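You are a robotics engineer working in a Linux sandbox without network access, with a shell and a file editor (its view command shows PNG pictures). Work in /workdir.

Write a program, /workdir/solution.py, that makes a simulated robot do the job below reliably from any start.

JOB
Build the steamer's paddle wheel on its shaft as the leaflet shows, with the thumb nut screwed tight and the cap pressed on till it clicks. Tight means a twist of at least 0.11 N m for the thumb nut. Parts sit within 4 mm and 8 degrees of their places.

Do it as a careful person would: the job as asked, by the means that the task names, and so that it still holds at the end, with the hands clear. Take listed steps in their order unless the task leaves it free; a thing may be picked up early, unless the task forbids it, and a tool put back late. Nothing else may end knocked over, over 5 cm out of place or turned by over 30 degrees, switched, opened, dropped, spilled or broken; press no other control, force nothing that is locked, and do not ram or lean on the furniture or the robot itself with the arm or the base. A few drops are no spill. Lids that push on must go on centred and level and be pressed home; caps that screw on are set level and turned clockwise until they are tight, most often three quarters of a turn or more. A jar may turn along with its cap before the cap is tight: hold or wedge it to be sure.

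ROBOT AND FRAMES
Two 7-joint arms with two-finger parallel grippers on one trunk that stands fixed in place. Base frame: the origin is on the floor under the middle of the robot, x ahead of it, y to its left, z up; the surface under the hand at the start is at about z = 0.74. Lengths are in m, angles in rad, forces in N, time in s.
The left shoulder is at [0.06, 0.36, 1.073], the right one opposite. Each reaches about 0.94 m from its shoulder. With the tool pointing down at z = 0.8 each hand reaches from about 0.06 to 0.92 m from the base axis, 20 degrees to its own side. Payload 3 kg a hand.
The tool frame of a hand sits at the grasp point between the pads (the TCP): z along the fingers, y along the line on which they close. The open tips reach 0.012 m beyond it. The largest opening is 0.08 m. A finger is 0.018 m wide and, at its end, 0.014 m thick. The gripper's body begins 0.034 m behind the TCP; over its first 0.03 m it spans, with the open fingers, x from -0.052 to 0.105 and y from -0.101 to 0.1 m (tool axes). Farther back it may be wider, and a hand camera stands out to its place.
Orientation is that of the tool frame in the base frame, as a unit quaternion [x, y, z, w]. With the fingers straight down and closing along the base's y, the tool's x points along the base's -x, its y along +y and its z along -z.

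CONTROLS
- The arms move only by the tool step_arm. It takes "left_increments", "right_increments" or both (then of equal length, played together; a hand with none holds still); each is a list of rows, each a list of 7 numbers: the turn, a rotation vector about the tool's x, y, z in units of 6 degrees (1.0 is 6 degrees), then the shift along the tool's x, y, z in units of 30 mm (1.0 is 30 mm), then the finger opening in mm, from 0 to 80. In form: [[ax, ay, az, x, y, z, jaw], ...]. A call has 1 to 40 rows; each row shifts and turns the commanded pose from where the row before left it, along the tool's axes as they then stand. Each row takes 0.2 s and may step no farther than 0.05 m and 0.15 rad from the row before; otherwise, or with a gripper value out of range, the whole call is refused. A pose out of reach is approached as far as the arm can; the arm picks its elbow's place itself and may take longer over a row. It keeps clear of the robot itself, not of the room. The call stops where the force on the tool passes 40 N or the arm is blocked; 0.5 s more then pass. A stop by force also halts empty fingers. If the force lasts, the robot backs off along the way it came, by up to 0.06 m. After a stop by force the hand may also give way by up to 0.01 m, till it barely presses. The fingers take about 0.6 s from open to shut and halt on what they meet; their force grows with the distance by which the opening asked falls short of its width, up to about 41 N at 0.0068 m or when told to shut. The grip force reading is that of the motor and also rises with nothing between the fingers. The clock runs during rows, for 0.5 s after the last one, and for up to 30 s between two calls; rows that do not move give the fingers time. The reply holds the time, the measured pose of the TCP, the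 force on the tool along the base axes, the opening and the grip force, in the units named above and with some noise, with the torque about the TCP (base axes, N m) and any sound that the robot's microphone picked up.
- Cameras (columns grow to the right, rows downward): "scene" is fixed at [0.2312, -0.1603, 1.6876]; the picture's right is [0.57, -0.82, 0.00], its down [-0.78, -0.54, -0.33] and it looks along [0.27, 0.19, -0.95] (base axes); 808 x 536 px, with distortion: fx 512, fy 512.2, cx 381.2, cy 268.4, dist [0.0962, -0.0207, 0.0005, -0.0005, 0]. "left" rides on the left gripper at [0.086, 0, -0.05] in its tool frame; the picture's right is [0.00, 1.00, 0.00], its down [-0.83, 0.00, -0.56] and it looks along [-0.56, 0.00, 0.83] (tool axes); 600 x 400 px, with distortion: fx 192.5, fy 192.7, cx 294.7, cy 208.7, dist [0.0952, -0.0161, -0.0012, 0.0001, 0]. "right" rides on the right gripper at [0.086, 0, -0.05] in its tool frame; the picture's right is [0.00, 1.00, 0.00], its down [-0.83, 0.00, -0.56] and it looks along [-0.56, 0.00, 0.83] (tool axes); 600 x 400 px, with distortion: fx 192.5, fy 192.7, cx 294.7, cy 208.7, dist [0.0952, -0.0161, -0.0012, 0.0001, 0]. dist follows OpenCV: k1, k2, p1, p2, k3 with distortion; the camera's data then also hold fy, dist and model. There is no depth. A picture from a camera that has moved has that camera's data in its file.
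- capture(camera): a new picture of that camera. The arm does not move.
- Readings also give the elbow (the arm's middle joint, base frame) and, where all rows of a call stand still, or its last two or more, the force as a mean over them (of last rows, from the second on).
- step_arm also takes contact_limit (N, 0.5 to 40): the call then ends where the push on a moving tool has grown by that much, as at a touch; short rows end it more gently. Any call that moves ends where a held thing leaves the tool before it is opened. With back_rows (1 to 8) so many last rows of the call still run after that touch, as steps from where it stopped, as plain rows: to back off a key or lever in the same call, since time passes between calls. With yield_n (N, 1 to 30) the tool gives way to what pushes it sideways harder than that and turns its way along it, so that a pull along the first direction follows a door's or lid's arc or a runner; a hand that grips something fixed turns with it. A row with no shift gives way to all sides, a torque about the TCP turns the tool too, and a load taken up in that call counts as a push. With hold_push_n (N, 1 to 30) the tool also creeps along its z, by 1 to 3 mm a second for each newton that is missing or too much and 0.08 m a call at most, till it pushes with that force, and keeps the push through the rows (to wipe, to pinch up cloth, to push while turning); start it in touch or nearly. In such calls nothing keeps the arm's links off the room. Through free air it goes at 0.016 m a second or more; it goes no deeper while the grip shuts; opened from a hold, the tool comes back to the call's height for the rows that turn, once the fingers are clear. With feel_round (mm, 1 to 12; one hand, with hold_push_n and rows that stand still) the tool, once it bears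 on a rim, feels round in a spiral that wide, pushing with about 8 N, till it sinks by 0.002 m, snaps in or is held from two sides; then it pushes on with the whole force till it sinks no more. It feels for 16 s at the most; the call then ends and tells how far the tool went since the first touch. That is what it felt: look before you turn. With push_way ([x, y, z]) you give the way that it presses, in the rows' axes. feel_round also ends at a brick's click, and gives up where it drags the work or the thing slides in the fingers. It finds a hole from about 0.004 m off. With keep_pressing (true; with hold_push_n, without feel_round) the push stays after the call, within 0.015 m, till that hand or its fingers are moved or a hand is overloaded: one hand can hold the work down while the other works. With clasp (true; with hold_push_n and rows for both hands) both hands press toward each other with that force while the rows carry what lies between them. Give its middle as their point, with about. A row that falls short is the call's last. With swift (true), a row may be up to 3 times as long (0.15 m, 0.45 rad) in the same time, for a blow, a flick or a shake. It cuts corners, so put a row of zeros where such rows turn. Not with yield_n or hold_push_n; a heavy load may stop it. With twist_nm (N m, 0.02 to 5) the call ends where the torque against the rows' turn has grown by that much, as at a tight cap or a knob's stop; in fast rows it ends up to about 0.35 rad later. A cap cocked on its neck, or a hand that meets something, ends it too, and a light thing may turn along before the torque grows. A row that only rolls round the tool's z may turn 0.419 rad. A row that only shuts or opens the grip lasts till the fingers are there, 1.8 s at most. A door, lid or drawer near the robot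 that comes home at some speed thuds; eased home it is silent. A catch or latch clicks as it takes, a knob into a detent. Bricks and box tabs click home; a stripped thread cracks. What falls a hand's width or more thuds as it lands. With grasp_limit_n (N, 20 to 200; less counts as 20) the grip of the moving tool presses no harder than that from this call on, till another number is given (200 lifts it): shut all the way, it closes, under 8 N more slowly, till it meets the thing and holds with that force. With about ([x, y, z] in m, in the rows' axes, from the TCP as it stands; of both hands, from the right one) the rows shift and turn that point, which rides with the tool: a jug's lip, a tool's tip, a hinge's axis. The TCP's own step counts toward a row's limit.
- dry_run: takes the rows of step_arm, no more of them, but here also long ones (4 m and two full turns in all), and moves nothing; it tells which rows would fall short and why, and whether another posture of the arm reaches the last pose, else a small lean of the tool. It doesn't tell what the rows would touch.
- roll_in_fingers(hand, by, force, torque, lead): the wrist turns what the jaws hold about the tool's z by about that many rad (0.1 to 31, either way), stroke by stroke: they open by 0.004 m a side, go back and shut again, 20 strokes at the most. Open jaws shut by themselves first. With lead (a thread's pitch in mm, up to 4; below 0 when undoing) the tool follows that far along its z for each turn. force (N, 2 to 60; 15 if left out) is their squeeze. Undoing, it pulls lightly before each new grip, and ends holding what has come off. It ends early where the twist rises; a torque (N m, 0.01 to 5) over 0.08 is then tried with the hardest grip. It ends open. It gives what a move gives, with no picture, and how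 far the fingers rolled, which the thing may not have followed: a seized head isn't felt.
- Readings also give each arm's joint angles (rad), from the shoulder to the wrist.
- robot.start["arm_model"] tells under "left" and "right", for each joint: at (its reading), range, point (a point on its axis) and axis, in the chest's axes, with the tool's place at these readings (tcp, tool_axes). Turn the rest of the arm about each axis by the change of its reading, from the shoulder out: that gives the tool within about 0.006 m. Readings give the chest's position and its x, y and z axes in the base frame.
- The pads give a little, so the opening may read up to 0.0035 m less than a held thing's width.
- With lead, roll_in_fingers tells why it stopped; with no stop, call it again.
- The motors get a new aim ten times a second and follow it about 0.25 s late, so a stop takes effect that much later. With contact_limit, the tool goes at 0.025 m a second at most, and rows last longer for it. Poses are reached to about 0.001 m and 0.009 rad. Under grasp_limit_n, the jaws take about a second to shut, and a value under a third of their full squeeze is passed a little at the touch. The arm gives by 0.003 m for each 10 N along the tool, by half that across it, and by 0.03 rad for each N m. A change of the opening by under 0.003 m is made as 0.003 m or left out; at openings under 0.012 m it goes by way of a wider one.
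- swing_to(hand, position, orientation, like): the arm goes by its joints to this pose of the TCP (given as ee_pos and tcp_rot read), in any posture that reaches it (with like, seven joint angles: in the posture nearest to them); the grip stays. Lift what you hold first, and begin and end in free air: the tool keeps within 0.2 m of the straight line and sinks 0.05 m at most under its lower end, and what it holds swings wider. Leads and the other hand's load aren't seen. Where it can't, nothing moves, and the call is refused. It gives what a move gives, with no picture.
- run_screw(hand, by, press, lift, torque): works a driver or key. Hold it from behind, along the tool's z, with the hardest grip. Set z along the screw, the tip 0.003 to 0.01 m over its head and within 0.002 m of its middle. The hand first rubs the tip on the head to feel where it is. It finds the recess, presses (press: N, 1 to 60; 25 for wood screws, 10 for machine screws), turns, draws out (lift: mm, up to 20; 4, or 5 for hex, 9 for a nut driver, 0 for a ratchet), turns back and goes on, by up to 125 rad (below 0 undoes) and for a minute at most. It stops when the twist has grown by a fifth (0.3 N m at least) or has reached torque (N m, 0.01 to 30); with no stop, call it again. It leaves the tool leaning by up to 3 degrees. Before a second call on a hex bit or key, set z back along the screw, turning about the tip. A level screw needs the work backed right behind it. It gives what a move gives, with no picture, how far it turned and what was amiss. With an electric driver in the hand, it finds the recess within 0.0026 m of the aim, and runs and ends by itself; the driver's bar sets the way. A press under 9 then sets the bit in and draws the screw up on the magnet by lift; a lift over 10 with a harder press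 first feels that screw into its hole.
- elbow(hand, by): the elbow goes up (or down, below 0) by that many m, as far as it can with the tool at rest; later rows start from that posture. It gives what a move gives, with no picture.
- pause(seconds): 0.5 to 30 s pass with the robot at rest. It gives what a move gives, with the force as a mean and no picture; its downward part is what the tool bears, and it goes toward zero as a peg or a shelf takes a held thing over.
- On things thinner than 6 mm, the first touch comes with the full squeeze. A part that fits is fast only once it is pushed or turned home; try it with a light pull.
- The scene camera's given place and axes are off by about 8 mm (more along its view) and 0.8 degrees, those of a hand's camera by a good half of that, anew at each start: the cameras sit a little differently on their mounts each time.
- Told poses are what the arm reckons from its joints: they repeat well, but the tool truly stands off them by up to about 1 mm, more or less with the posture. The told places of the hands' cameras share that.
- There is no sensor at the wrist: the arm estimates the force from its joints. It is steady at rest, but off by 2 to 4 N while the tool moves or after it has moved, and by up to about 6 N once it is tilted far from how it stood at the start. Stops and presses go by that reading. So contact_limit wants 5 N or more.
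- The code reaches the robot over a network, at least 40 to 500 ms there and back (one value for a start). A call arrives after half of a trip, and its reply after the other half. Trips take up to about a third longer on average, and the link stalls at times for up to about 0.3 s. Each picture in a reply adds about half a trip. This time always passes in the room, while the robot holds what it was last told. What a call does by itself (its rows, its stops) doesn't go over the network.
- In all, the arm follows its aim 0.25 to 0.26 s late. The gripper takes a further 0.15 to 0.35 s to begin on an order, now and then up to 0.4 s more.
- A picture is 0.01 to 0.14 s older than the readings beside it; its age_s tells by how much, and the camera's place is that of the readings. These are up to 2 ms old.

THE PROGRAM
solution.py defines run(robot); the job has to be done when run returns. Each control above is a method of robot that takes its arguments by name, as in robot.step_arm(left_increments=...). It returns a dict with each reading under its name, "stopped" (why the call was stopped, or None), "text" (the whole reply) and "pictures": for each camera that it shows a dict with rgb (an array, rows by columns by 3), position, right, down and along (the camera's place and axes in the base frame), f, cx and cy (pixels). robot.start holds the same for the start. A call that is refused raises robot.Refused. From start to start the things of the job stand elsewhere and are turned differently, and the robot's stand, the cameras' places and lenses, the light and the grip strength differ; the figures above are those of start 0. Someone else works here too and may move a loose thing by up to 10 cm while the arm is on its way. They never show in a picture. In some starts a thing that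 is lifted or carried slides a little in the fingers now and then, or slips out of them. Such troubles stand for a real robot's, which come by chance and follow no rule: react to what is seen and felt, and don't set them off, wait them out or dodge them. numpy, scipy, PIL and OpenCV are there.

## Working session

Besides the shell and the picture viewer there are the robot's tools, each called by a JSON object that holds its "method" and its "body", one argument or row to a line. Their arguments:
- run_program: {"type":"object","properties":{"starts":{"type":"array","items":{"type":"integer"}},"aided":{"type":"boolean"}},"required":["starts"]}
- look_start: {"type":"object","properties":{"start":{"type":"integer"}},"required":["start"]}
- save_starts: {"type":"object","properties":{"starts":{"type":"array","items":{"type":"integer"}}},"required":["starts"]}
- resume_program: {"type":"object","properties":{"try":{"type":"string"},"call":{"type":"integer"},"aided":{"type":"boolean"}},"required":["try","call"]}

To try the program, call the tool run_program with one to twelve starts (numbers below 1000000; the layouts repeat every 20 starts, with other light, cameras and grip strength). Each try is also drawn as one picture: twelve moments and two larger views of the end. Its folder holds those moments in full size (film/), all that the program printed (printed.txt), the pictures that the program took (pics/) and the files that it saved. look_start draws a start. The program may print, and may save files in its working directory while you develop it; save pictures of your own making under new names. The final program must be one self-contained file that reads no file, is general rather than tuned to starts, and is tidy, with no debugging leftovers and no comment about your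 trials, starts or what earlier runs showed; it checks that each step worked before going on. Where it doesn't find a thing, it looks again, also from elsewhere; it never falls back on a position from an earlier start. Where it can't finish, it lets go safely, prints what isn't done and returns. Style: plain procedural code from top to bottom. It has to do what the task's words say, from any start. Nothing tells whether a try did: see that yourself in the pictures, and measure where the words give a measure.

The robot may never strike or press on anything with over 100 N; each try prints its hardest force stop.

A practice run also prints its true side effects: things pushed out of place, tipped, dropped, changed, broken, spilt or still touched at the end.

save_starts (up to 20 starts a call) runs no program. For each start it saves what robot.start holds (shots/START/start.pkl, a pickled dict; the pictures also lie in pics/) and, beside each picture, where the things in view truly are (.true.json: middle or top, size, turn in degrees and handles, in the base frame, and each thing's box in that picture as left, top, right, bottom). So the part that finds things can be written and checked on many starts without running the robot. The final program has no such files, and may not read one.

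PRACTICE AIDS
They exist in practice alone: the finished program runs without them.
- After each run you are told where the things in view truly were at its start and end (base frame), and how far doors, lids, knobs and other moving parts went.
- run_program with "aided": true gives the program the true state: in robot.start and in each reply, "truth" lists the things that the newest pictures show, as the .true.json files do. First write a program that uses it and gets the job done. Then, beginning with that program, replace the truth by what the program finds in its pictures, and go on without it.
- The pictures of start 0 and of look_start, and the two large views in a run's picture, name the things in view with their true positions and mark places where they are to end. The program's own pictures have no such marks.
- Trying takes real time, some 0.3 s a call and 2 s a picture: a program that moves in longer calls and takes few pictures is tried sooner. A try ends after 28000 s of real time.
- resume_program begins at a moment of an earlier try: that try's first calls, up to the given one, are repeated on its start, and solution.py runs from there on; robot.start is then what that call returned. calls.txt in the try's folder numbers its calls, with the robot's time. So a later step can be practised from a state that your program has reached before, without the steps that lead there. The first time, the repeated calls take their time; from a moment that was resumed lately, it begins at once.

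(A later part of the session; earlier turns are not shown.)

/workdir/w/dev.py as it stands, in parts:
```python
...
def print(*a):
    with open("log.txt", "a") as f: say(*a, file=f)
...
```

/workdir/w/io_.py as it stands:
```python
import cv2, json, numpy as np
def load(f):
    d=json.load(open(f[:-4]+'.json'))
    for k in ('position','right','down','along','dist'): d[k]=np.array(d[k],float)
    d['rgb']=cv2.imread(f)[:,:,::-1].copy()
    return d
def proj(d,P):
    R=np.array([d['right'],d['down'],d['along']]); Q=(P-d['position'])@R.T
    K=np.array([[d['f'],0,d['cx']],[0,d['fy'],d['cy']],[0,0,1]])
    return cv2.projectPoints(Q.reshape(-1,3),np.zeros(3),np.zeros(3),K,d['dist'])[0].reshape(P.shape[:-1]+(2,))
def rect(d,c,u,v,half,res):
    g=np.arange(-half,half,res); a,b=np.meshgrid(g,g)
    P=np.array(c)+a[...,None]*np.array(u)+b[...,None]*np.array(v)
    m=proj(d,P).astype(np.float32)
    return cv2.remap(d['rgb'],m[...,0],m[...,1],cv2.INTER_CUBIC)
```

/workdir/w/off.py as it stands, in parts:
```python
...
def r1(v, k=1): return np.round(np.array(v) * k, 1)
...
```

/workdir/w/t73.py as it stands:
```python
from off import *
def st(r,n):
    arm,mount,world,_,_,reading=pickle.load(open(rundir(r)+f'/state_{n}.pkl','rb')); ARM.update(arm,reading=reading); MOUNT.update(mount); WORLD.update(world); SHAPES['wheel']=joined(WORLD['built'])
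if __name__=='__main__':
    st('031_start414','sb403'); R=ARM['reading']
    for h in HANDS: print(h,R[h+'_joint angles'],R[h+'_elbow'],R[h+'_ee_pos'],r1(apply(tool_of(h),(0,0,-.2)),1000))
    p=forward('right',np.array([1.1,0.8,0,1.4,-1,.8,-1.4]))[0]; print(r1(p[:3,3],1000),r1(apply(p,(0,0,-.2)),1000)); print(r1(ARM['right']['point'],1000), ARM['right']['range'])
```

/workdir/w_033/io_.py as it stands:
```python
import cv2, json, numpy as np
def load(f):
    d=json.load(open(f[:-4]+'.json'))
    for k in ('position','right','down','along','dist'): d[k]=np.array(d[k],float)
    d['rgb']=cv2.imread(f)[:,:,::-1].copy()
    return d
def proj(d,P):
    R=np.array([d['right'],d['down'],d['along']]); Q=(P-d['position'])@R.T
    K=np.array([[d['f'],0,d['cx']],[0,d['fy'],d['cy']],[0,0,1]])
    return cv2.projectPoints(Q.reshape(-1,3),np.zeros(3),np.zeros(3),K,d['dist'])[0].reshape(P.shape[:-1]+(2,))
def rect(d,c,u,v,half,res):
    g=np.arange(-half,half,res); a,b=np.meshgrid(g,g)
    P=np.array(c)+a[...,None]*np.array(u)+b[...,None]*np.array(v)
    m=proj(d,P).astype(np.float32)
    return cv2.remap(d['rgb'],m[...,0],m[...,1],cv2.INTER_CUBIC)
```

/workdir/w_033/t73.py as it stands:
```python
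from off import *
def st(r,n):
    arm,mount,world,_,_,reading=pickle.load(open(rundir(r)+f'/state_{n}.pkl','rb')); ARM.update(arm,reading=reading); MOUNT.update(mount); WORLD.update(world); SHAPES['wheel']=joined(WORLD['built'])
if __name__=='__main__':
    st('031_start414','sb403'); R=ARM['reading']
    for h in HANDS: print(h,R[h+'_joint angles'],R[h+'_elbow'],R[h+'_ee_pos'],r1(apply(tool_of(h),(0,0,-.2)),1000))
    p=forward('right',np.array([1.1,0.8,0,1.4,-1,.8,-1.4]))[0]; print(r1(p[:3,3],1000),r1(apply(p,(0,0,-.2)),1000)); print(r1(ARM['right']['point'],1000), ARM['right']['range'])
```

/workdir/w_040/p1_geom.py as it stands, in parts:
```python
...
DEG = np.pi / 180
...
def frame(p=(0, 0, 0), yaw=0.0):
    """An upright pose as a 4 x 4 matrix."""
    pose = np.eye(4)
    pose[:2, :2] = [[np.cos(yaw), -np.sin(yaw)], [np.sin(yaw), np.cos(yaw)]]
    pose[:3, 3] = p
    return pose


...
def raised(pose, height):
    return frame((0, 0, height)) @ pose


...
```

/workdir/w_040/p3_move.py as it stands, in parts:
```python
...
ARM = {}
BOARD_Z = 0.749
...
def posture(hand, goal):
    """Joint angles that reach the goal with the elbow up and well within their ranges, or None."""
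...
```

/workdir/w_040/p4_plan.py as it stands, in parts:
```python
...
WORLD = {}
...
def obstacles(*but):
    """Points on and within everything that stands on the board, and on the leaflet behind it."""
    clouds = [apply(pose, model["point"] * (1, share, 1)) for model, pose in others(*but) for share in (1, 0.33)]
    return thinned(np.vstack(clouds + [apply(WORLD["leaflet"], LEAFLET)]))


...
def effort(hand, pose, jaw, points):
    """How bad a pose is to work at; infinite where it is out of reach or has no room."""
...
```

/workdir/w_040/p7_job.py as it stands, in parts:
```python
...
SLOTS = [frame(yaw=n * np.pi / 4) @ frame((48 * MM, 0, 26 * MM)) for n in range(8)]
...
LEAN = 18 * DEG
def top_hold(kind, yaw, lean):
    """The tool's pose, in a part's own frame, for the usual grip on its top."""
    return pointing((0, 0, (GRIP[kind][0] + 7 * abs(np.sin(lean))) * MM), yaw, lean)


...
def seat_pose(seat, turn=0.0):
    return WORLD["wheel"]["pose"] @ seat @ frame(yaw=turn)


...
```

{"method": "run_program", "body": {
  "starts": [612,613,614,615,616,617,618,619,620,621]
}}

```text
start 612: the program ran to its end; ended at 939 s after 427 calls; force stops 0; side effects: none; picture: runs/040_start612/film.png
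truly, at the start (base frame, m): wheel shaft stand middle [0.638, 0.055, 0.827], turned -90.0 degrees; wheel rim middle [0.432, 0.093, 0.758], turned -173.0 degrees; wheel rim middle [0.462, 0.27, 0.758], turned 163.0 degrees; spacer sleeve middle [0.655, -0.024, 0.773], turned -68.0 degrees; paddle board middle [0.435, -0.126, 0.787], turned -90.0 degrees; paddle board middle [0.495, -0.126, 0.787], turned -90.0 degrees; paddle board middle [0.555, -0.126, 0.787], turned -90.0 degrees; paddle board middle [0.615, -0.126, 0.787], turned -90.0 degrees; paddle board middle [0.435, -0.198, 0.787], turned -90.0 degrees; paddle board middle [0.495, -0.198, 0.787], turned -90.0 degrees; paddle board middle [0.555, -0.198, 0.787], turned -90.0 degrees; paddle board middle [0.615, -0.198, 0.787], turned -90.0 degrees; belt pulley middle [0.391, -0.024, 0.755], turned 18.0 degrees; thrust collar middle [0.4, -0.127, 0.754], turned 49.0 degrees; thumb nut middle [0.655, 0.141, 0.756], turned -77.0 degrees; shaft cap middle [0.547, -0.037, 0.757], turned -142.0 degrees
truly, at the end (base frame, m): wheel shaft stand middle [0.638, 0.055, 0.827], turned 121.0 degrees; wheel rim middle [0.638, 0.055, 0.784], turned 32.0 degrees; wheel rim middle [0.638, 0.055, 0.85], turned 121.0 degrees; spacer sleeve middle [0.637, 0.055, 0.817], turned 112.0 degrees; paddle board middle [0.663, 0.014, 0.811], turned -59.0 degrees; paddle board middle [0.627, 0.008, 0.811], turned -104.0 degrees; paddle board middle [0.679, 0.08, 0.811], turned 31.0 degrees; paddle board middle [0.592, 0.066, 0.811], turned 166.0 degrees; paddle board middle [0.597, 0.03, 0.811], turned -149.0 degrees; paddle board middle [0.685, 0.044, 0.811], turned -14.0 degrees; paddle board middle [0.649, 0.102, 0.811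], turned 77.0 degrees; paddle board middle [0.613, 0.096, 0.811], turned 122.0 degrees; belt pulley middle [0.638, 0.055, 0.865], turned 31.0 degrees; thrust collar middle [0.638, 0.055, 0.876], turned 138.0 degrees; thumb nut middle [0.638, 0.055, 0.889], turned 180.0 degrees; shaft cap middle [0.638, 0.055, 0.905], turned 10.0 degrees
The paddle wheel is built.

start 613: the program ran to its end; ended at 1211 s after 525 calls; force stops 0; side effects: none; picture: runs/040_start613/film.png
truly, at the start (base frame, m): wheel shaft stand middle [0.647, -0.004, 0.827], turned -87.0 degrees; wheel rim middle [0.553, 0.219, 0.758], turned -87.0 degrees; wheel rim middle [0.728, 0.211, 0.758], turned -169.0 degrees; spacer sleeve middle [0.721, 0.024, 0.773], turned 107.0 degrees; paddle board middle [0.561, -0.199, 0.787], turned -87.0 degrees; paddle board middle [0.621, -0.196, 0.787], turned -87.0 degrees; paddle board middle [0.681, -0.193, 0.787], turned -87.0 degrees; paddle board middle [0.741, -0.19, 0.787], turned -87.0 degrees; paddle board middle [0.565, -0.271, 0.787], turned -87.0 degrees; paddle board middle [0.625, -0.268, 0.787], turned -87.0 degrees; paddle board middle [0.685, -0.265, 0.787], turned -87.0 degrees; paddle board middle [0.744, -0.262, 0.787], turned -87.0 degrees; belt pulley middle [0.51, -0.036, 0.755], turned -75.0 degrees; thrust collar middle [0.75, 0.073, 0.754], turned -116.0 degrees; thumb nut middle [0.725, -0.066, 0.756], turned -172.0 degrees; shaft cap middle [0.514, -0.18, 0.757], turned 86.0 degrees
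truly, at the end (base frame, m): wheel shaft stand middle [0.642, -0.004, 0.827], turned 117.0 degrees; wheel rim middle [0.643, -0.004, 0.85], turned -63.0 degrees; wheel rim middle [0.643, -0.004, 0.784], turned 27.0 degrees; spacer sleeve middle [0.643, -0.004, 0.817], turned 48.0 degrees; paddle board middle [0.6, -0.026, 0.811], turned -153.0 degrees; paddle board middle [0.664, -0.047, 0.811], turned -63.0 degrees; paddle board middle [0.685, 0.018, 0.811], turned 27.0 degrees; paddle board middle [0.621, 0.039, 0.811], turned 117.0 degrees; paddle board middle [0.628, -0.05, 0.811], turned -108.0 degrees; paddle board middle [0.688, -0.019, 0.811], turned -18.0 degrees; paddle board middle [0.657, 0.041, 0.811], turned 72.0 degrees; paddle board middle [0.597, 0.011, 0.811], turned 162.0 degrees; belt pulley middle [0.643, -0.004, 0.865], turned 116.0 degrees; thrust collar middle [0.643, -0.004, 0.876], turned 166.0 degrees; thumb nut middle [0.642, -0.004, 0.889], turned 80.0 degrees; shaft cap middle [0.642, -0.004, 0.905], turned 158.0 degrees
Setback: the right hand cannot reach [0.685 0.007 0.999].
Setback: the right hand cannot reach [0.685 0.007 1.   ].
Setback: the rim is not where it was.
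The paddle wheel is built.

start 614: the program ran to its end; ended at 975 s after 441 calls; force stops 0; side effects: none; picture: runs/040_start614/film.png
truly, at the start (base frame, m): wheel shaft stand middle [0.579, 0.117, 0.827], turned 172.0 degrees; wheel rim middle [0.519, 0.29, 0.758], turned -93.0 degrees; wheel rim middle [0.663, 0.276, 0.758], turned -83.0 degrees; spacer sleeve middle [0.671, 0.074, 0.773], turned 78.0 degrees; paddle board middle [0.488, -0.127, 0.787], turned -93.0 degrees; paddle board middle [0.548, -0.13, 0.787], turned -93.0 degrees; paddle board middle [0.608, -0.132, 0.787], turned -93.0 degrees; paddle board middle [0.668, -0.135, 0.787], turned -93.0 degrees; paddle board middle [0.485, -0.199, 0.787], turned -93.0 degrees; paddle board middle [0.545, -0.202, 0.787], turned -93.0 degrees; paddle board middle [0.605, -0.204, 0.787], turned -93.0 degrees; paddle board middle [0.665, -0.207, 0.787], turned -93.0 degrees; belt pulley middle [0.456, 0.087, 0.755], turned -109.0 degrees; thrust collar middle [0.571, -0.016, 0.754], turned 98.0 degrees; thumb nut middle [0.477, 0.173, 0.756], turned 6.0 degrees; shaft cap middle [0.446, -0.144, 0.757], turned 18.0 degrees
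truly, at the end (base frame, m): wheel shaft stand middle [0.579, 0.117, 0.827], turned -20.0 degrees; wheel rim middle [0.579, 0.117, 0.85], turned -18.0 degrees; wheel rim middle [0.579, 0.117, 0.784], turned 72.0 degrees; spacer sleeve middle [0.58, 0.116, 0.817], turned -120.0 degrees; paddle board middle [0.601, 0.074, 0.811], turned -63.0 degrees; paddle board middle [0.537, 0.095, 0.811], turned -153.0 degrees; paddle board middle [0.625, 0.102, 0.811], turned -18.0 degrees; paddle board middle [0.558, 0.159, 0.811], turned 117.0 degrees; paddle board middle [0.564, 0.071, 0.811], turned -108.0 degrees; paddle board middle [0.534, 0.132, 0.811], turned 162.0 degrees; paddle board middle [0.622, 0.138, 0.811], turned 27.0 degrees; paddle board middle [0.594, 0.162, 0.811], turned 72.0 degrees; belt pulley middle [0.579, 0.117, 0.865], turned 161.0 degrees; thrust collar middle [0.579, 0.117, 0.876], turned 80.0 degrees; thumb nut middle [0.579, 0.117, 0.889], turned 48.0 degrees; shaft cap middle [0.579, 0.117, 0.905], turned 105.0 degrees
Setback: the rim is not in the fingers.
The paddle wheel is built.

start 615: the program ran to its end; ended at 972 s after 431 calls; force stops 0; side effects: none; picture: runs/040_start615/film.png
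truly, at the start (base frame, m): wheel shaft stand middle [0.602, 0.049, 0.827], turned 95.0 degrees; wheel rim middle [0.499, 0.306, 0.758], turned -91.0 degrees; wheel rim middle [0.667, 0.32, 0.758], turned -21.0 degrees; spacer sleeve middle [0.708, 0.114, 0.773], turned -9.0 degrees; paddle board middle [0.481, -0.111, 0.787], turned -91.0 degrees; paddle board middle [0.541, -0.112, 0.787], turned -91.0 degrees; paddle board middle [0.601, -0.113, 0.787], turned -91.0 degrees; paddle board middle [0.661, -0.114, 0.787], turned -91.0 degrees; paddle board middle [0.48, -0.183, 0.787], turned -91.0 degrees; paddle board middle [0.54, -0.184, 0.787], turned -91.0 degrees; paddle board middle [0.6, -0.185, 0.787], turned -91.0 degrees; paddle board middle [0.66, -0.186, 0.787], turned -91.0 degrees; belt pulley middle [0.448, 0.128, 0.755], turned 40.0 degrees; thrust collar middle [0.472, 0.061, 0.754], turned -171.0 degrees; thumb nut middle [0.506, 0.14, 0.756], turned 98.0 degrees; shaft cap middle [0.7, -0.132, 0.757], turned 44.0 degrees
truly, at the end (base frame, m): wheel shaft stand middle [0.603, 0.048, 0.827], turned -15.0 degrees; wheel rim middle [0.603, 0.048, 0.784], turned 166.0 degrees; wheel rim middle [0.603, 0.048, 0.85], turned -14.0 degrees; spacer sleeve middle [0.603, 0.048, 0.817], turned -99.0 degrees; paddle board middle [0.649, 0.036, 0.811], turned -14.0 degrees; paddle board middle [0.591, 0.001, 0.811], turned -104.0 degrees; paddle board middle [0.644, 0.072, 0.811], turned 31.0 degrees; paddle board middle [0.615, 0.094, 0.811], turned 75.0 degrees; paddle board middle [0.627, 0.007, 0.811], turned -59.0 degrees; paddle board middle [0.556, 0.06, 0.811], turned 166.0 degrees; paddle board middle [0.578, 0.089, 0.811], turned 120.0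 degrees; paddle board middle [0.562, 0.023, 0.811], turned -149.0 degrees; belt pulley middle [0.603, 0.048, 0.865], turned -14.0 degrees; thrust collar middle [0.603, 0.048, 0.876], turned 114.0 degrees; thumb nut middle [0.603, 0.048, 0.889], turned 53.0 degrees; shaft cap middle [0.603, 0.048, 0.905], turned 120.0 degrees
Setback: the rim is not where it was.
The paddle wheel is built.

start 616: the program ran to its end; ended at 944 s after 422 calls; force stops 0; side effects: none; picture: runs/040_start616/film.png
truly, at the start (base frame, m): wheel shaft stand middle [0.67, 0.075, 0.827], turned -91.0 degrees; wheel rim middle [0.589, 0.304, 0.758], turned -91.0 degrees; wheel rim middle [0.733, 0.294, 0.758], turned -81.0 degrees; spacer sleeve middle [0.595, 0.094, 0.773], turned -113.0 degrees; paddle board middle [0.573, -0.114, 0.787], turned -91.0 degrees; paddle board middle [0.633, -0.115, 0.787], turned -91.0 degrees; paddle board middle [0.693, -0.115, 0.787], turned -91.0 degrees; paddle board middle [0.753, -0.116, 0.787], turned -91.0 degrees; paddle board middle [0.572, -0.186, 0.787], turned -91.0 degrees; paddle board middle [0.632, -0.187, 0.787], turned -91.0 degrees; paddle board middle [0.692, -0.187, 0.787], turned -91.0 degrees; paddle board middle [0.752, -0.188, 0.787], turned -91.0 degrees; belt pulley middle [0.569, 0.166, 0.755], turned -11.0 degrees; thrust collar middle [0.794, 0.003, 0.754], turned -11.0 degrees; thumb nut middle [0.703, -0.004, 0.756], turned -150.0 degrees; shaft cap middle [0.795, -0.064, 0.757], turned -101.0 degrees
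truly, at the end (base frame, m): wheel shaft stand middle [0.67, 0.073, 0.827], turned 74.0 degrees; wheel rim middle [0.67, 0.073, 0.85], turned -106.0 degrees; wheel rim middle [0.67, 0.073, 0.784], turned 74.0 degrees; spacer sleeve middle [0.67, 0.073, 0.817], turned -8.0 degrees; paddle board middle [0.624, 0.086, 0.811], turned 164.0 degrees; paddle board middle [0.628, 0.05, 0.811], turned -151.0 degrees; paddle board middle [0.716, 0.06, 0.811], turned -16.0 degrees; paddle board middle [0.646, 0.115, 0.811], turned 119.0 degrees; paddle board middle [0.657, 0.027, 0.811], turned -106.0 degrees; paddle board middle [0.693, 0.032, 0.811], turned -61.0 degrees; paddle board middle [0.683, 0.119, 0.811], turned 74.0 degrees; paddle board middle [0.712, 0.097, 0.811], turned 29.0 degrees; belt pulley middle [0.67, 0.073, 0.865], turned -16.0 degrees; thrust collar middle [0.67, 0.073, 0.876], turned -41.0 degrees; thumb nut middle [0.67, 0.073, 0.889], turned 165.0 degrees; shaft cap middle [0.67, 0.073, 0.905], turned -27.0 degrees
The paddle wheel is built.

start 617: the program ran to its end; ended at 1087 s after 484 calls; force stops 0; side effects: none; picture: runs/040_start617/film.png
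truly, at the start (base frame, m): wheel shaft stand middle [0.528, -0.017, 0.827], turned 171.0 degrees; wheel rim middle [0.441, 0.242, 0.758], turned -90.0 degrees; wheel rim middle [0.585, 0.233, 0.758], turned -80.0 degrees; spacer sleeve middle [0.652, 0.129, 0.773], turned -18.0 degrees; paddle board middle [0.428, -0.176, 0.787], turned -90.0 degrees; paddle board middle [0.488, -0.176, 0.787], turned -90.0 degrees; paddle board middle [0.548, -0.177, 0.787], turned -90.0 degrees; paddle board middle [0.608, -0.177, 0.787], turned -90.0 degrees; paddle board middle [0.427, -0.248, 0.787], turned -90.0 degrees; paddle board middle [0.487, -0.248, 0.787], turned -90.0 degrees; paddle board middle [0.547, -0.249, 0.787], turned -90.0 degrees; paddle board middle [0.607, -0.249, 0.787], turned -90.0 degrees; belt pulley middle [0.429, -0.06, 0.755], turned 34.0 degrees; thrust collar middle [0.618, 0.06, 0.754], turned 172.0 degrees; thumb nut middle [0.645, -0.064, 0.756], turned 171.0 degrees; shaft cap middle [0.653, 0.019, 0.757], turned -100.0 degrees
truly, at the end (base frame, m): wheel shaft stand middle [0.529, -0.015, 0.827], turned 73.0 degrees; wheel rim middle [0.529, -0.015, 0.85], turned -107.0 degrees; wheel rim middle [0.529, -0.015, 0.784], turned 163.0 degrees; spacer sleeve middle [0.529, -0.015, 0.817], turned -156.0 degrees; paddle board middle [0.575, -0.029, 0.811], turned -17.0 degrees; paddle board middle [0.543, 0.031, 0.811], turned 73.0 degrees; paddle board middle [0.552, -0.057, 0.811], turned -62.0 degrees; paddle board middle [0.572, 0.008, 0.811], turned 28.0 degrees; paddle board middle [0.506, 0.027, 0.811], turned 118.0 degrees; paddle board middle [0.483, -0.001, 0.811], turned 163.0 degrees; paddle board middle [0.515, -0.061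, 0.811], turned -107.0 degrees; paddle board middle [0.487, -0.037, 0.811], turned -152.0 degrees; belt pulley middle [0.529, -0.015, 0.865], turned -107.0 degrees; thrust collar middle [0.529, -0.015, 0.876], turned -115.0 degrees; thumb nut middle [0.529, -0.015, 0.889], turned 64.0 degrees; shaft cap middle [0.529, -0.015, 0.905], turned -177.0 degrees
Setback: the collar is not where it was.
The paddle wheel is built.

start 618: the program ran to its end; ended at 891 s after 417 calls; force stops 0; side effects: none; picture: runs/040_start618/film.png
truly, at the start (base frame, m): wheel shaft stand middle [0.655, -0.096, 0.827], turned 27.0 degrees; wheel rim middle [0.534, 0.179, 0.758], turned -84.0 degrees; wheel rim middle [0.679, 0.186, 0.758], turned -74.0 degrees; spacer sleeve middle [0.537, -0.028, 0.773], turned -177.0 degrees; paddle board middle [0.565, -0.238, 0.787], turned -84.0 degrees; paddle board middle [0.625, -0.232, 0.787], turned -84.0 degrees; paddle board middle [0.684, -0.226, 0.787], turned -84.0 degrees; paddle board middle [0.744, -0.22, 0.787], turned -84.0 degrees; paddle board middle [0.572, -0.31, 0.787], turned -84.0 degrees; paddle board middle [0.632, -0.303, 0.787], turned -84.0 degrees; paddle board middle [0.692, -0.297, 0.787], turned -84.0 degrees; paddle board middle [0.751, -0.291, 0.787], turned -84.0 degrees; belt pulley middle [0.752, 0.062, 0.755], turned 66.0 degrees; thrust collar middle [0.688, 0.021, 0.754], turned 118.0 degrees; thumb nut middle [0.519, -0.08, 0.756], turned 177.0 degrees; shaft cap middle [0.596, -0.19, 0.757], turned -179.0 degrees
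truly, at the end (base frame, m): wheel shaft stand middle [0.657, -0.094, 0.827], turned -84.0 degrees; wheel rim middle [0.657, -0.093, 0.85], turned -173.0 degrees; wheel rim middle [0.657, -0.094, 0.784], turned -172.0 degrees; spacer sleeve middle [0.657, -0.093, 0.817], turned 86.0 degrees; paddle board middle [0.695, -0.122, 0.811], turned -37.0 degrees; paddle board middle [0.664, -0.141, 0.811], turned -82.0 degrees; paddle board middle [0.61, -0.1, 0.811], turned -172.0 degrees; paddle board middle [0.705, -0.087, 0.811], turned 7.0 degrees; paddle board middle [0.651, -0.046, 0.811], turned 98.0 degrees; paddle board middle [0.686, -0.055, 0.811], turned 53.0 degrees; paddle board middle [0.619, -0.065, 0.811], turned 143.0 degrees; paddle board middle [0.628, -0.132, 0.811], turned -128.0 degrees; belt pulley middle [0.657, -0.093, 0.865], turned 6.0 degrees; thrust collar middle [0.658, -0.093, 0.876], turned 125.0 degrees; thumb nut middle [0.657, -0.094, 0.889], turned 80.0 degrees; shaft cap middle [0.657, -0.094, 0.905], turned 159.0 degrees
The paddle wheel is built.

start 619: the program ran to its end; ended at 1077 s after 459 calls; force stops 0; side effects: none; picture: runs/040_start619/film.png
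truly, at the start (base frame, m): wheel shaft stand middle [0.619, 0.115, 0.827], turned -21.0 degrees; wheel rim middle [0.514, 0.347, 0.758], turned -91.0 degrees; wheel rim middle [0.658, 0.335, 0.758], turned -81.0 degrees; spacer sleeve middle [0.644, 0.23, 0.773], turned 148.0 degrees; paddle board middle [0.492, -0.071, 0.787], turned -91.0 degrees; paddle board middle [0.551, -0.072, 0.787], turned -91.0 degrees; paddle board middle [0.611, -0.074, 0.787], turned -91.0 degrees; paddle board middle [0.671, -0.075, 0.787], turned -91.0 degrees; paddle board middle [0.49, -0.143, 0.787], turned -91.0 degrees; paddle board middle [0.55, -0.144, 0.787], turned -91.0 degrees; paddle board middle [0.61, -0.146, 0.787], turned -91.0 degrees; paddle board middle [0.67, -0.147, 0.787], turned -91.0 degrees; belt pulley middle [0.494, 0.15, 0.755], turned -175.0 degrees; thrust collar middle [0.709, 0.182, 0.754], turned 63.0 degrees; thumb nut middle [0.573, 0.025, 0.756], turned 156.0 degrees; shaft cap middle [0.486, 0.036, 0.757], turned -125.0 degrees
truly, at the end (base frame, m): wheel shaft stand middle [0.62, 0.116, 0.827], turned 145.0 degrees; wheel rim middle [0.62, 0.116, 0.85], turned -124.0 degrees; wheel rim middle [0.62, 0.116, 0.784], turned -34.0 degrees; spacer sleeve middle [0.62, 0.116, 0.817], turned -55.0 degrees; paddle board middle [0.58, 0.143, 0.811], turned 146.0 degrees; paddle board middle [0.629, 0.069, 0.811], turned -80.0 degrees; paddle board middle [0.659, 0.089, 0.811], turned -35.0 degrees; paddle board middle [0.611, 0.163, 0.811], turned 101.0 degrees; paddle board middle [0.573, 0.107, 0.811], turned -169.0 degrees; paddle board middle [0.593, 0.077, 0.811], turned -124.0 degrees; paddle board middle [0.667, 0.125, 0.811], turned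 11.0 degrees; paddle board middle [0.647, 0.155, 0.811], turned 56.0 degrees; belt pulley middle [0.62, 0.116, 0.865], turned 145.0 degrees; thrust collar middle [0.62, 0.116, 0.876], turned -17.0 degrees; thumb nut middle [0.62, 0.116, 0.889], turned 15.0 degrees; shaft cap middle [0.62, 0.116, 0.905], turned 141.0 degrees
Setback: the rim is not where it was.
The paddle wheel is built.

start 620: the program ran to its end; ended at 1141 s after 497 calls; force stops 0; side effects: none; picture: runs/040_start620/film.png
truly, at the start (base frame, m): wheel shaft stand middle [0.503, 0.006, 0.827], turned -45.0 degrees; wheel rim middle [0.465, 0.251, 0.758], turned -93.0 degrees; wheel rim middle [0.608, 0.236, 0.758], turned -83.0 degrees; spacer sleeve middle [0.514, 0.104, 0.773], turned 153.0 degrees; paddle board middle [0.432, -0.166, 0.787], turned -93.0 degrees; paddle board middle [0.492, -0.169, 0.787], turned -93.0 degrees; paddle board middle [0.552, -0.172, 0.787], turned -93.0 degrees; paddle board middle [0.612, -0.175, 0.787], turned -93.0 degrees; paddle board middle [0.429, -0.238, 0.787], turned -93.0 degrees; paddle board middle [0.489, -0.241, 0.787], turned -93.0 degrees; paddle board middle [0.549, -0.244, 0.787], turned -93.0 degrees; paddle board middle [0.609, -0.247, 0.787], turned -93.0 degrees; belt pulley middle [0.652, 0.052, 0.755], turned 120.0 degrees; thrust collar middle [0.398, 0.072, 0.754], turned -35.0 degrees; thumb nut middle [0.614, -0.131, 0.756], turned -5.0 degrees; shaft cap middle [0.582, 0.128, 0.757], turned -81.0 degrees
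truly, at the end (base frame, m): wheel shaft stand middle [0.514, -0.005, 0.827], turned -147.0 degrees; wheel rim middle [0.514, -0.005, 0.784], turned 123.0 degrees; wheel rim middle [0.514, -0.005, 0.85], turned -57.0 degrees; spacer sleeve middle [0.514, -0.005, 0.817], turned 51.0 degrees; paddle board middle [0.561, -0.015, 0.811], turned -12.0 degrees; paddle board middle [0.524, 0.042, 0.811], turned 78.0 degrees; paddle board middle [0.54, -0.045, 0.811], turned -57.0 degrees; paddle board middle [0.504, -0.052, 0.811], turned -102.0 degrees; paddle board middle [0.488, 0.035, 0.811], turned 123.0 degrees; paddle board middle [0.467, 0.005, 0.811], turned 168.0 degrees; paddle board middle [0.554, 0.021, 0.811], turned -147.0 degrees; paddle board middle [0.474, -0.032, 0.811], turned -147.0 degrees; belt pulley middle [0.514, -0.005, 0.865], turned 123.0 degrees; thrust collar middle [0.514, -0.005, 0.876], turned -103.0 degrees; thumb nut middle [0.514, -0.005, 0.889], turned -16.0 degrees; shaft cap middle [0.514, -0.005, 0.905], turned 147.0 degrees
Setback: the paddle has left the fingers.
Setback: the rim is not where it was.
The paddle wheel is built.

start 621: the program ran to its end; ended at 997 s after 400 calls; force stops 0; side effects: none; picture: runs/040_start621/film.png
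truly, at the start (base frame, m): wheel shaft stand middle [0.634, 0.161, 0.827], turned 9.0 degrees; wheel rim middle [0.472, 0.376, 0.758], turned -89.0 degrees; wheel rim middle [0.64, 0.368, 0.758], turned 79.0 degrees; spacer sleeve middle [0.472, 0.251, 0.773], turned -21.0 degrees; paddle board middle [0.509, -0.06, 0.787], turned -89.0 degrees; paddle board middle [0.569, -0.059, 0.787], turned -89.0 degrees; paddle board middle [0.629, -0.059, 0.787], turned -89.0 degrees; paddle board middle [0.689, -0.058, 0.787], turned -89.0 degrees; paddle board middle [0.51, -0.132, 0.787], turned -89.0 degrees; paddle board middle [0.57, -0.131, 0.787], turned -89.0 degrees; paddle board middle [0.63, -0.131, 0.787], turned -89.0 degrees; paddle board middle [0.69, -0.13, 0.787], turned -89.0 degrees; belt pulley middle [0.487, 0.092, 0.755], turned 146.0 degrees; thrust collar middle [0.642, 0.245, 0.754], turned 14.0 degrees; thumb nut middle [0.464, 0.157, 0.756], turned -10.0 degrees; shaft cap middle [0.524, 0.16, 0.757], turned -133.0 degrees
truly, at the end (base frame, m): wheel shaft stand middle [0.636, 0.161, 0.827], turned -179.0 degrees; wheel rim middle [0.636, 0.161, 0.85], turned -177.0 degrees; wheel rim middle [0.636, 0.161, 0.784], turned -177.0 degrees; spacer sleeve middle [0.636, 0.161, 0.817], turned 148.0 degrees; paddle board middle [0.6, 0.193, 0.811], turned 138.0 degrees; paddle board middle [0.638, 0.113, 0.811], turned -87.0 degrees; paddle board middle [0.671, 0.129, 0.811], turned -42.0 degrees; paddle board middle [0.633, 0.209, 0.811], turned 93.0 degrees; paddle board middle [0.588, 0.159, 0.811], turned -177.0 degrees; paddle board middle [0.604, 0.126, 0.811], turned -132.0 degrees; paddle board middle [0.684, 0.163, 0.811], turned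 3.0 degrees; paddle board middle [0.668, 0.197, 0.811], turned 48.0 degrees; belt pulley middle [0.636, 0.161, 0.865], turned 92.0 degrees; thrust collar middle [0.636, 0.161, 0.876], turned -13.0 degrees; thumb nut middle [0.636, 0.161, 0.889], turned -37.0 degrees; shaft cap middle [0.636, 0.161, 0.905], turned -146.0 degrees
The paddle wheel is built.
```

```bash
cd /workdir/runs; ls 040_start613; cat 040_start613/printed.txt; grep -n -B6 -A12 "roll_in" 040_start613/calls.txt | cut -c1-220 | head -60
```

```text
calls.txt
film
film.png
pics
printed.txt
solution.py
Setback: the right hand cannot reach [0.685 0.007 0.999].
Setback: the right hand cannot reach [0.685 0.007 1.   ].
Setback: the rim is not where it was.
The paddle wheel is built.
472-472 956.7 s step_arm
473-473 956.9 s capture
474-474 959.1 s step_arm
475-475 962.8 s step_arm
476-476 964.4 s step_arm
477-477 965.2 s step_arm
478:478 1030.2 s roll_in_fingers
479:479 1091.8 s roll_in_fingers
480:480 1117.5 s roll_in_fingers
481-481 1122.1 s step_arm
482-482 1123.4 s step_arm
483-483 1124.7 s step_arm
484-484 1124.8 s capture
485-485 1131.9 s step_arm
486-486 1132.0 s capture
487-487 1139.9 s step_arm
488-488 1140.1 s capture
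489-489 1147.8 s step_arm
490-490 1149.1 s step_arm
491-491 1149.2 s capture
492-492 1151.8 s step_arm
```

View /workdir/runs/040_start613/film.png

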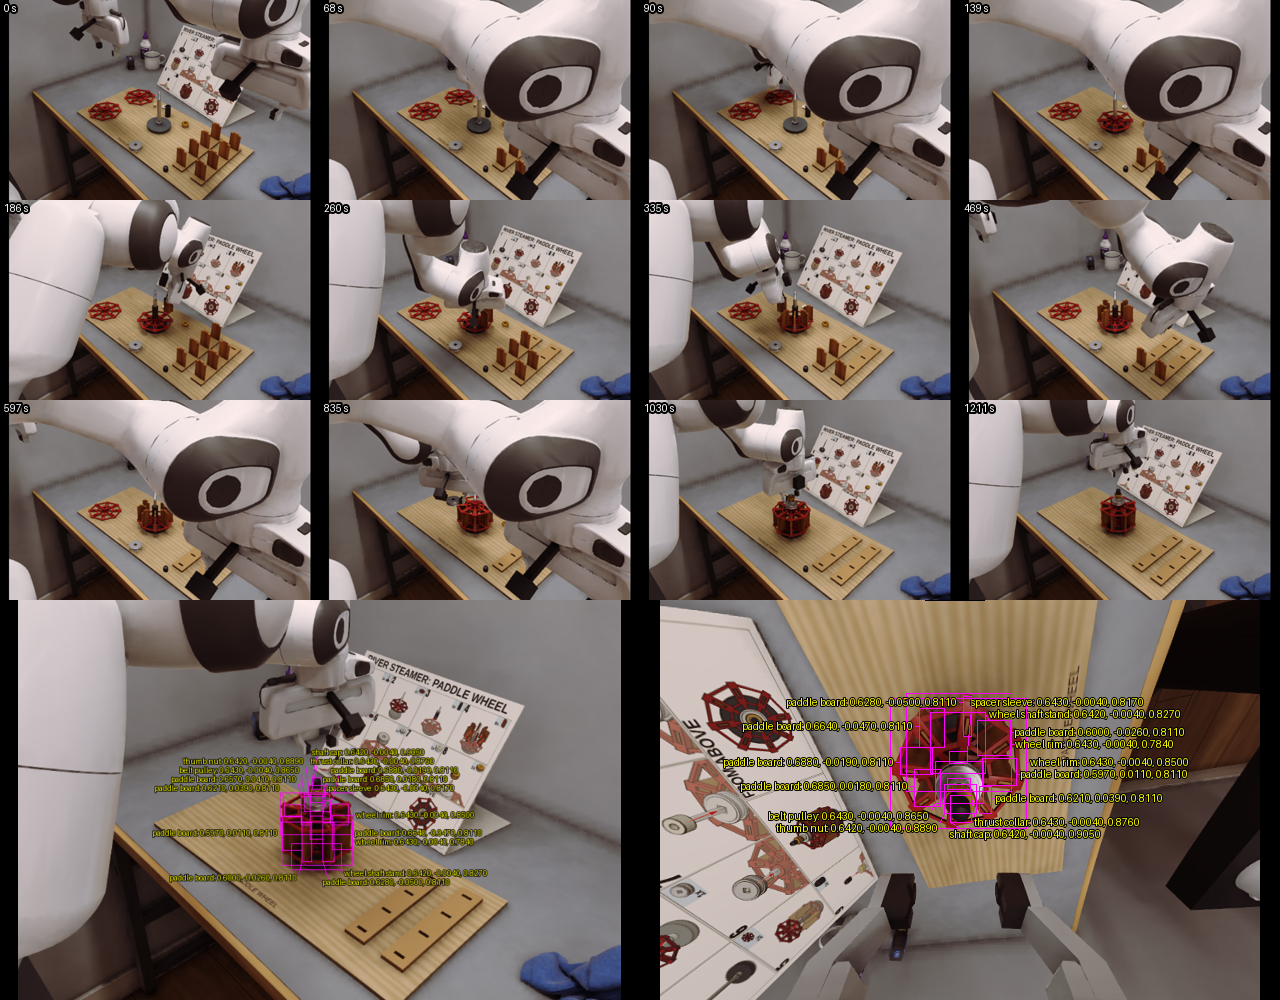

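```bash
cd /workdir/w && cat > t93.py <<'EOF'
from t73 import *
import off
st('039_start725','3')
print([ (t['kind'],r1(t['pose'][:3,3],1000)) for t in WORLD['things'] if t['kind']=='wheel'])
WORLD['leaflet']=frame((0.81,0,BOARD_Z),0.05)
WORLD['things']=[WORLD['wheel']]
for yaw in (16,):
  WORLD['wheel']['pose']=frame((0.643,-0.004,BOARD_Z),yaw*DEG)
  pts=obstacles(WORLD['wheel'])
  for n,slot in enumerate(SLOTS):
    p=seat_pose(slot)@top_hold('paddle',np.pi,LEAN)
    print(n,r1(p[:3,3],1000),r1(effort('right',p,17,pts)),[None if (a:=posture('right',raised(p,z-p[2,3]))) is None else r1(a[3:],1).tolist() for z in (0.84,0.989,1.0,1.02)])
print(ARM['right']['range'])
EOF
python3 t93.py; sed -n 215,330p /workdir/runs/040_start613/calls.txt | awk '{printf "%s %s %s; ", $1,$2,$4}'
```

```text
[('wheel', array([612.4, 141.5, 750.5]))]
0 [689.1   9.2 839.2] inf [[0.8, 0.1, 1.5, -2.9], None, None, None]
1 [666.3  38.  839.2] inf [None, None, None, None]
2 [629.8  42.1 839.2] inf [None, None, None, None]
3 [601.   19.3 839.2] 0.2 [[1.9, -0.5, 0.6, 1.6], [1.8, -0.4, 0.9, 1.4], [1.8, -0.4, 0.9, 1.4], [1.8, -0.4, 0.9, 1.4]]
4 [596.9 -17.2 839.2] 0.3 [[2.1, -0.4, 0.2, 0.6], [2.1, -0.2, 0.5, 0.4], [2.1, -0.2, 0.6, 0.4], [2.1, -0.2, 0.6, 0.4]]
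5 [619.7 -46.  839.2] 0.1 [[2.0, 0.5, 0.3, -1.0], [2.0, 0.3, 0.6, -0.8], [2.0, 0.3, 0.6, -0.8], [2.0, 0.3, 0.7, -0.8]]
6 [656.2 -50.1 839.2] 0.1 [[1.7, 0.5, 0.7, -1.8], [1.7, 0.4, 1.0, -1.6], [1.7, 0.4, 1.0, -1.6], [1.7, 0.4, 1.1, -1.6]]
7 [685.  -27.3 839.2] 0.1 [[1.3, 0.3, 1.2, -2.3], [1.2, 0.3, 1.4, -2.3], [1.2, 0.3, 1.4, -2.3], [1.2, 0.3, 1.5, -2.3]]
[[-2.86234  2.86234]
 [-1.72788  1.72788]
 [-2.86234  2.86234]
 [ 0.10472  3.03687]
 [-2.86234  2.86234]
 [-0.57596  3.12414]
 [-3.64774  2.07694]]
215 394.7 step_arm; 216 398.1 swing_to; 217 399.0 step_arm; 218 399.2 capture; 219 401.5 swing_to; 220 402.4 step_arm; 221 402.5 capture; 222 405.4 swing_to; 223 406.2 step_arm; 224 406.4 capture; 225 420.3 swing_to; 226 421.9 step_arm; 227 422.1 capture; 228 425.8 step_arm; 229 427.3 step_arm; 230 429.1 step_arm; 231 431.8 step_arm; 232 434.6 step_arm; 233 436.9 step_arm; 234 438.0 step_arm; 235 439.3 step_arm; 236 439.4 capture; 237 441.5 step_arm; 238 444.5 swing_to; 239 445.4 step_arm; 240 448.7 swing_to; 241 449.6 step_arm; 242 449.8 capture; 243 456.7 step_arm; 244 456.8 capture; 245 458.7 step_arm; 246 458.8 capture; 247 460.4 step_arm; 248 462.5 step_arm; 249 463.6 step_arm; 250 464.9 step_arm; 251 465.1 capture; 252 466.9 step_arm; 253 469.2 swing_to; 254 473.0 step_arm; 255 473.2 capture; 256 475.3 step_arm; 257 476.8 step_arm; 258 477.0 capture; 259 478.6 step_arm; 260 479.9 step_arm; 261 481.4 step_arm; 262 483.0 swing_to; 263 483.9 step_arm; 264 484.1 capture; 265 491.3 step_arm; 266 491.4 capture; 267 493.4 step_arm; 268 493.6 capture; 269 495.5 step_arm; 270 497.5 step_arm; 271 498.8 step_arm; 272 500.1 step_arm; 273 500.3 capture; 274 502.2 step_arm; 275 504.6 swing_to; 276 508.4 step_arm; 277 508.6 capture; 278 510.8 step_arm; 279 513.0 step_arm; 280 513.2 capture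; 281 514.8 step_arm; 282 516.1 step_arm; 283 517.6 step_arm; 284 520.1 swing_to; 285 521.1 step_arm; 286 521.3 capture; 287 528.5 step_arm; 288 528.7 capture; 289 530.6 step_arm; 290 530.8 capture; 291 532.7 step_arm; 292 534.8 step_arm; 293 535.8 step_arm; 294 537.1 step_arm; 295 537.3 capture; 296 539.9 step_arm; 297 542.5 swing_to; 298 544.1 step_arm; 299 544.3 capture; 300 547.5 swing_to; 301 548.4 step_arm; 302 548.6 capture; 303 559.1 swing_to; 304 562.6 step_arm; 305 562.8 capture; 306 565.8 step_arm; 307 567.8 step_arm; 308 569.3 step_arm; 309 570.6 step_arm; 310 572.3 step_arm; 311 573.7 step_arm; 312 575.2 step_arm; 313 580.1 swing_to; 314 581.5 step_arm; 315 581.7 capture; 316 584.9 swing_to; 317 585.8 step_arm; 318 585.9 capture; 319 597.0 swing_to; 320 597.9 step_arm; 321 600.1 swing_to; 322 605.7 step_arm; 323 605.9 capture; 324 607.7 step_arm; 325 610.0 swing_to; 326 610.8 step_arm; 327 614.1 swing_to; 328 615.0 step_arm; 329 615.2 capture; 330 617.7 swing_to; 
```

```bash
cd /workdir/w && sed -n 95,216p /workdir/runs/040_start613/calls.txt | awk '{printf "%s %s %s; ", $1,$2,$4}'; echo; ls /workdir/runs/040_start613/pics | tr '\n' ' ' | cut -c1-3000; cat pf.py
```

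```text
95 179.0 capture; 96 185.6 step_arm; 97 185.7 capture; 98 187.5 step_arm; 99 187.7 capture; 100 189.3 step_arm; 101 191.3 step_arm; 102 192.6 step_arm; 103 193.9 step_arm; 104 194.1 capture; 105 195.9 step_arm; 106 197.5 swing_to; 107 201.4 step_arm; 108 201.5 capture; 109 203.7 step_arm; 110 205.2 step_arm; 111 205.4 capture; 112 207.0 step_arm; 113 208.3 step_arm; 114 209.8 step_arm; 115 211.1 swing_to; 116 212.0 step_arm; 117 212.2 capture; 118 218.9 step_arm; 119 219.1 capture; 120 220.9 step_arm; 121 221.1 capture; 122 223.0 step_arm; 123 225.1 step_arm; 124 226.2 step_arm; 125 227.5 step_arm; 126 227.6 capture; 127 229.6 step_arm; 128 231.8 swing_to; 129 236.5 step_arm; 130 236.7 capture; 131 238.9 step_arm; 132 240.4 step_arm; 133 240.6 capture; 134 242.4 step_arm; 135 243.6 step_arm; 136 245.1 step_arm; 137 247.8 swing_to; 138 248.7 step_arm; 139 248.9 capture; 140 255.7 step_arm; 141 255.9 capture; 142 257.8 step_arm; 143 257.9 capture; 144 259.5 step_arm; 145 261.6 step_arm; 146 262.9 step_arm; 147 264.1 step_arm; 148 264.3 capture; 149 266.1 step_arm; 150 268.7 swing_to; 151 273.1 step_arm; 152 273.3 capture; 153 275.5 step_arm; 154 277.0 step_arm; 155 277.2 capture; 156 278.8 step_arm; 157 280.1 step_arm; 158 281.6 step_arm; 159 285.7 swing_to; 160 286.6 step_arm; 161 286.8 capture; 162 293.5 step_arm; 163 293.7 capture; 164 295.5 step_arm; 165 295.6 capture; 166 297.4 step_arm; 167 299.5 step_arm; 168 300.6 step_arm; 169 301.9 step_arm; 170 302.0 capture; 171 303.7 step_arm; 172 308.2 swing_to; 173 312.7 step_arm; 174 312.8 capture; 175 315.0 step_arm; 176 316.5 step_arm; 177 316.7 capture; 178 318.4 step_arm; 179 319.7 step_arm; 180 321.2 step_arm; 181 326.7 swing_to; 182 327.6 step_arm; 183 327.7 capture; 184 334.6 step_arm; 185 334.8 capture; 186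 336.6 step_arm; 187 336.8 capture; 188 338.4 step_arm; 189 340.4 step_arm; 190 341.7 step_arm; 191 343.0 step_arm; 192 343.2 capture; 193 345.0 step_arm; 194 350.4 swing_to; 195 354.9 step_arm; 196 355.1 capture; 197 357.2 step_arm; 198 358.7 step_arm; 199 358.9 capture; 200 360.6 step_arm; 201 361.8 step_arm; 202 363.4 step_arm; 203 366.0 swing_to; 204 366.9 step_arm; 205 370.1 swing_to; 206 371.4 step_arm; 207 371.6 capture; 208 374.4 swing_to; 209 375.2 step_arm; 210 375.4 capture; 211 378.6 swing_to; 212 379.5 step_arm; 213 379.7 capture; 214 393.9 swing_to; 215 394.7 step_arm; 216 398.1 swing_to; 
000_left.json 000_left.png 000_right.json 000_right.png 000_scene.json 000_scene.png 003_left.json 003_left.png 007_right.json 007_right.png 013_right.json 013_right.png 016_right.json 016_right.png 020_right.json 020_right.png 026_left.json 026_left.png 030_left.json 030_left.png 033_left.json 033_left.png 037_left.json 037_left.png 048_left.json 048_left.png 054_left.json 054_left.png 057_left.json 057_left.png 065_left.json 065_left.png 067_left.json 067_left.png 073_left.json 073_left.png 078_left.json 078_left.png 082_left.json 082_left.png 089_left.json 089_left.png 091_left.json 091_left.png 097_left.json 097_left.png 104_right.json 104_right.png 108_right.json 108_right.png 114_right.json 114_right.png 117_right.json 117_right.png 119_right.json 119_right.png 124_right.json 124_right.png 129_right.json 129_right.png 132_right.json 132_right.png 139_right.json 139_right.png 142_right.json 142_right.png 144_right.json 144_right.png 149_right.json 149_right.png 154_right.json 154_right.png 157_right.json 157_right.png 164_right.json 164_right.png 166_right.json 166_right.png 168_right.json 168_right.png 174_right.json 174_right.png 178_right.json 178_right.png 182_right.json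 182_right.png 188_right.json 188_right.png 191_right.json 191_right.png 193_right.json 193_right.png 198_right.json 198_right.png 203_right.json 203_right.png 206_right.json 206_right.png 212_right.json 212_right.png 215_right.json 215_right.png 217_right.json 217_right.png 222_right.json 222_right.png 227_right.json 227_right.png 230_right.json 230_right.png 238_left.json 238_left.png 242_left.json 242_left.png 245_left.json 245_left.png 251_left.json 251_left.png 254_left.json 254_left.png 257_left.json 257_left.png 261_left.json 261_left.png 270_left.json 270_left.png 277_right.json 277_right.png 279_right.json 279_right.png 281_right.json 281_right.png 286_right.json 286_right.png 291_right.json 291_right.png 294_right.json 294_right.png 300_right.json 300_right.png 302_right.json 302_right.png 304_right.json 304_right.png 310_right.json 310_right.png 314_right.json 314_right.png 317_right.json 317_right.png 323_right.json 323_right.png 326_right.json 326_right.png 328_right.json 328_right.png 333_right.json 333_right.png 337_right.json 337_right.png 340_right.json 340_right.png 344_right.json 344_right.png 354_right.json 354_right.png 357_right.json 357_right.png 363_left.json 363_left.png 369_right.json 369_right.png 372_right.json 372_right.png 375_right.json 375_right.png 381_left.json 381_left.png 384_left.json 384_left.png 387_left.json 387_left.png 391_left.json 391_left.png 395_left.json 395_left.png 399_left.json 399_left.png 404_left.json 404_left.png 407_left.json 407_left.png 412_right.json 412_right.png 423_right.json 423_right.png 426_right.json 426_right.png 431_left.json 431_left.png 434_left.json 434_left.png 441_left.json 441_left.png 443_left.json 443_left.png 448_left.json 448_left.png 452_left.json 452_left.png 455_left.json 455_left.png 462_left
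"""pf.py run file-number ... : pictures by file number"""
import sys,glob,cv2,numpy as np
ims=[]
for a in sys.argv[2:]:
    f=glob.glob(f'/workdir/runs/{sys.argv[1]}/pics/{int(a):03d}_*t.png')[0]; im=cv2.resize(cv2.imread(f)[40:360,90:510],None,fx=1.2,fy=1.2,interpolation=cv2.INTER_CUBIC); cv2.putText(im,a,(5,20),0,0.6,(0,255,0)); ims.append(im)
ims+=[ims[0]*0]*(-len(ims)%3)
cv2.imwrite('a.png',np.vstack([np.hstack(ims[i:i+3]) for i in range(0,len(ims),3)]))
```

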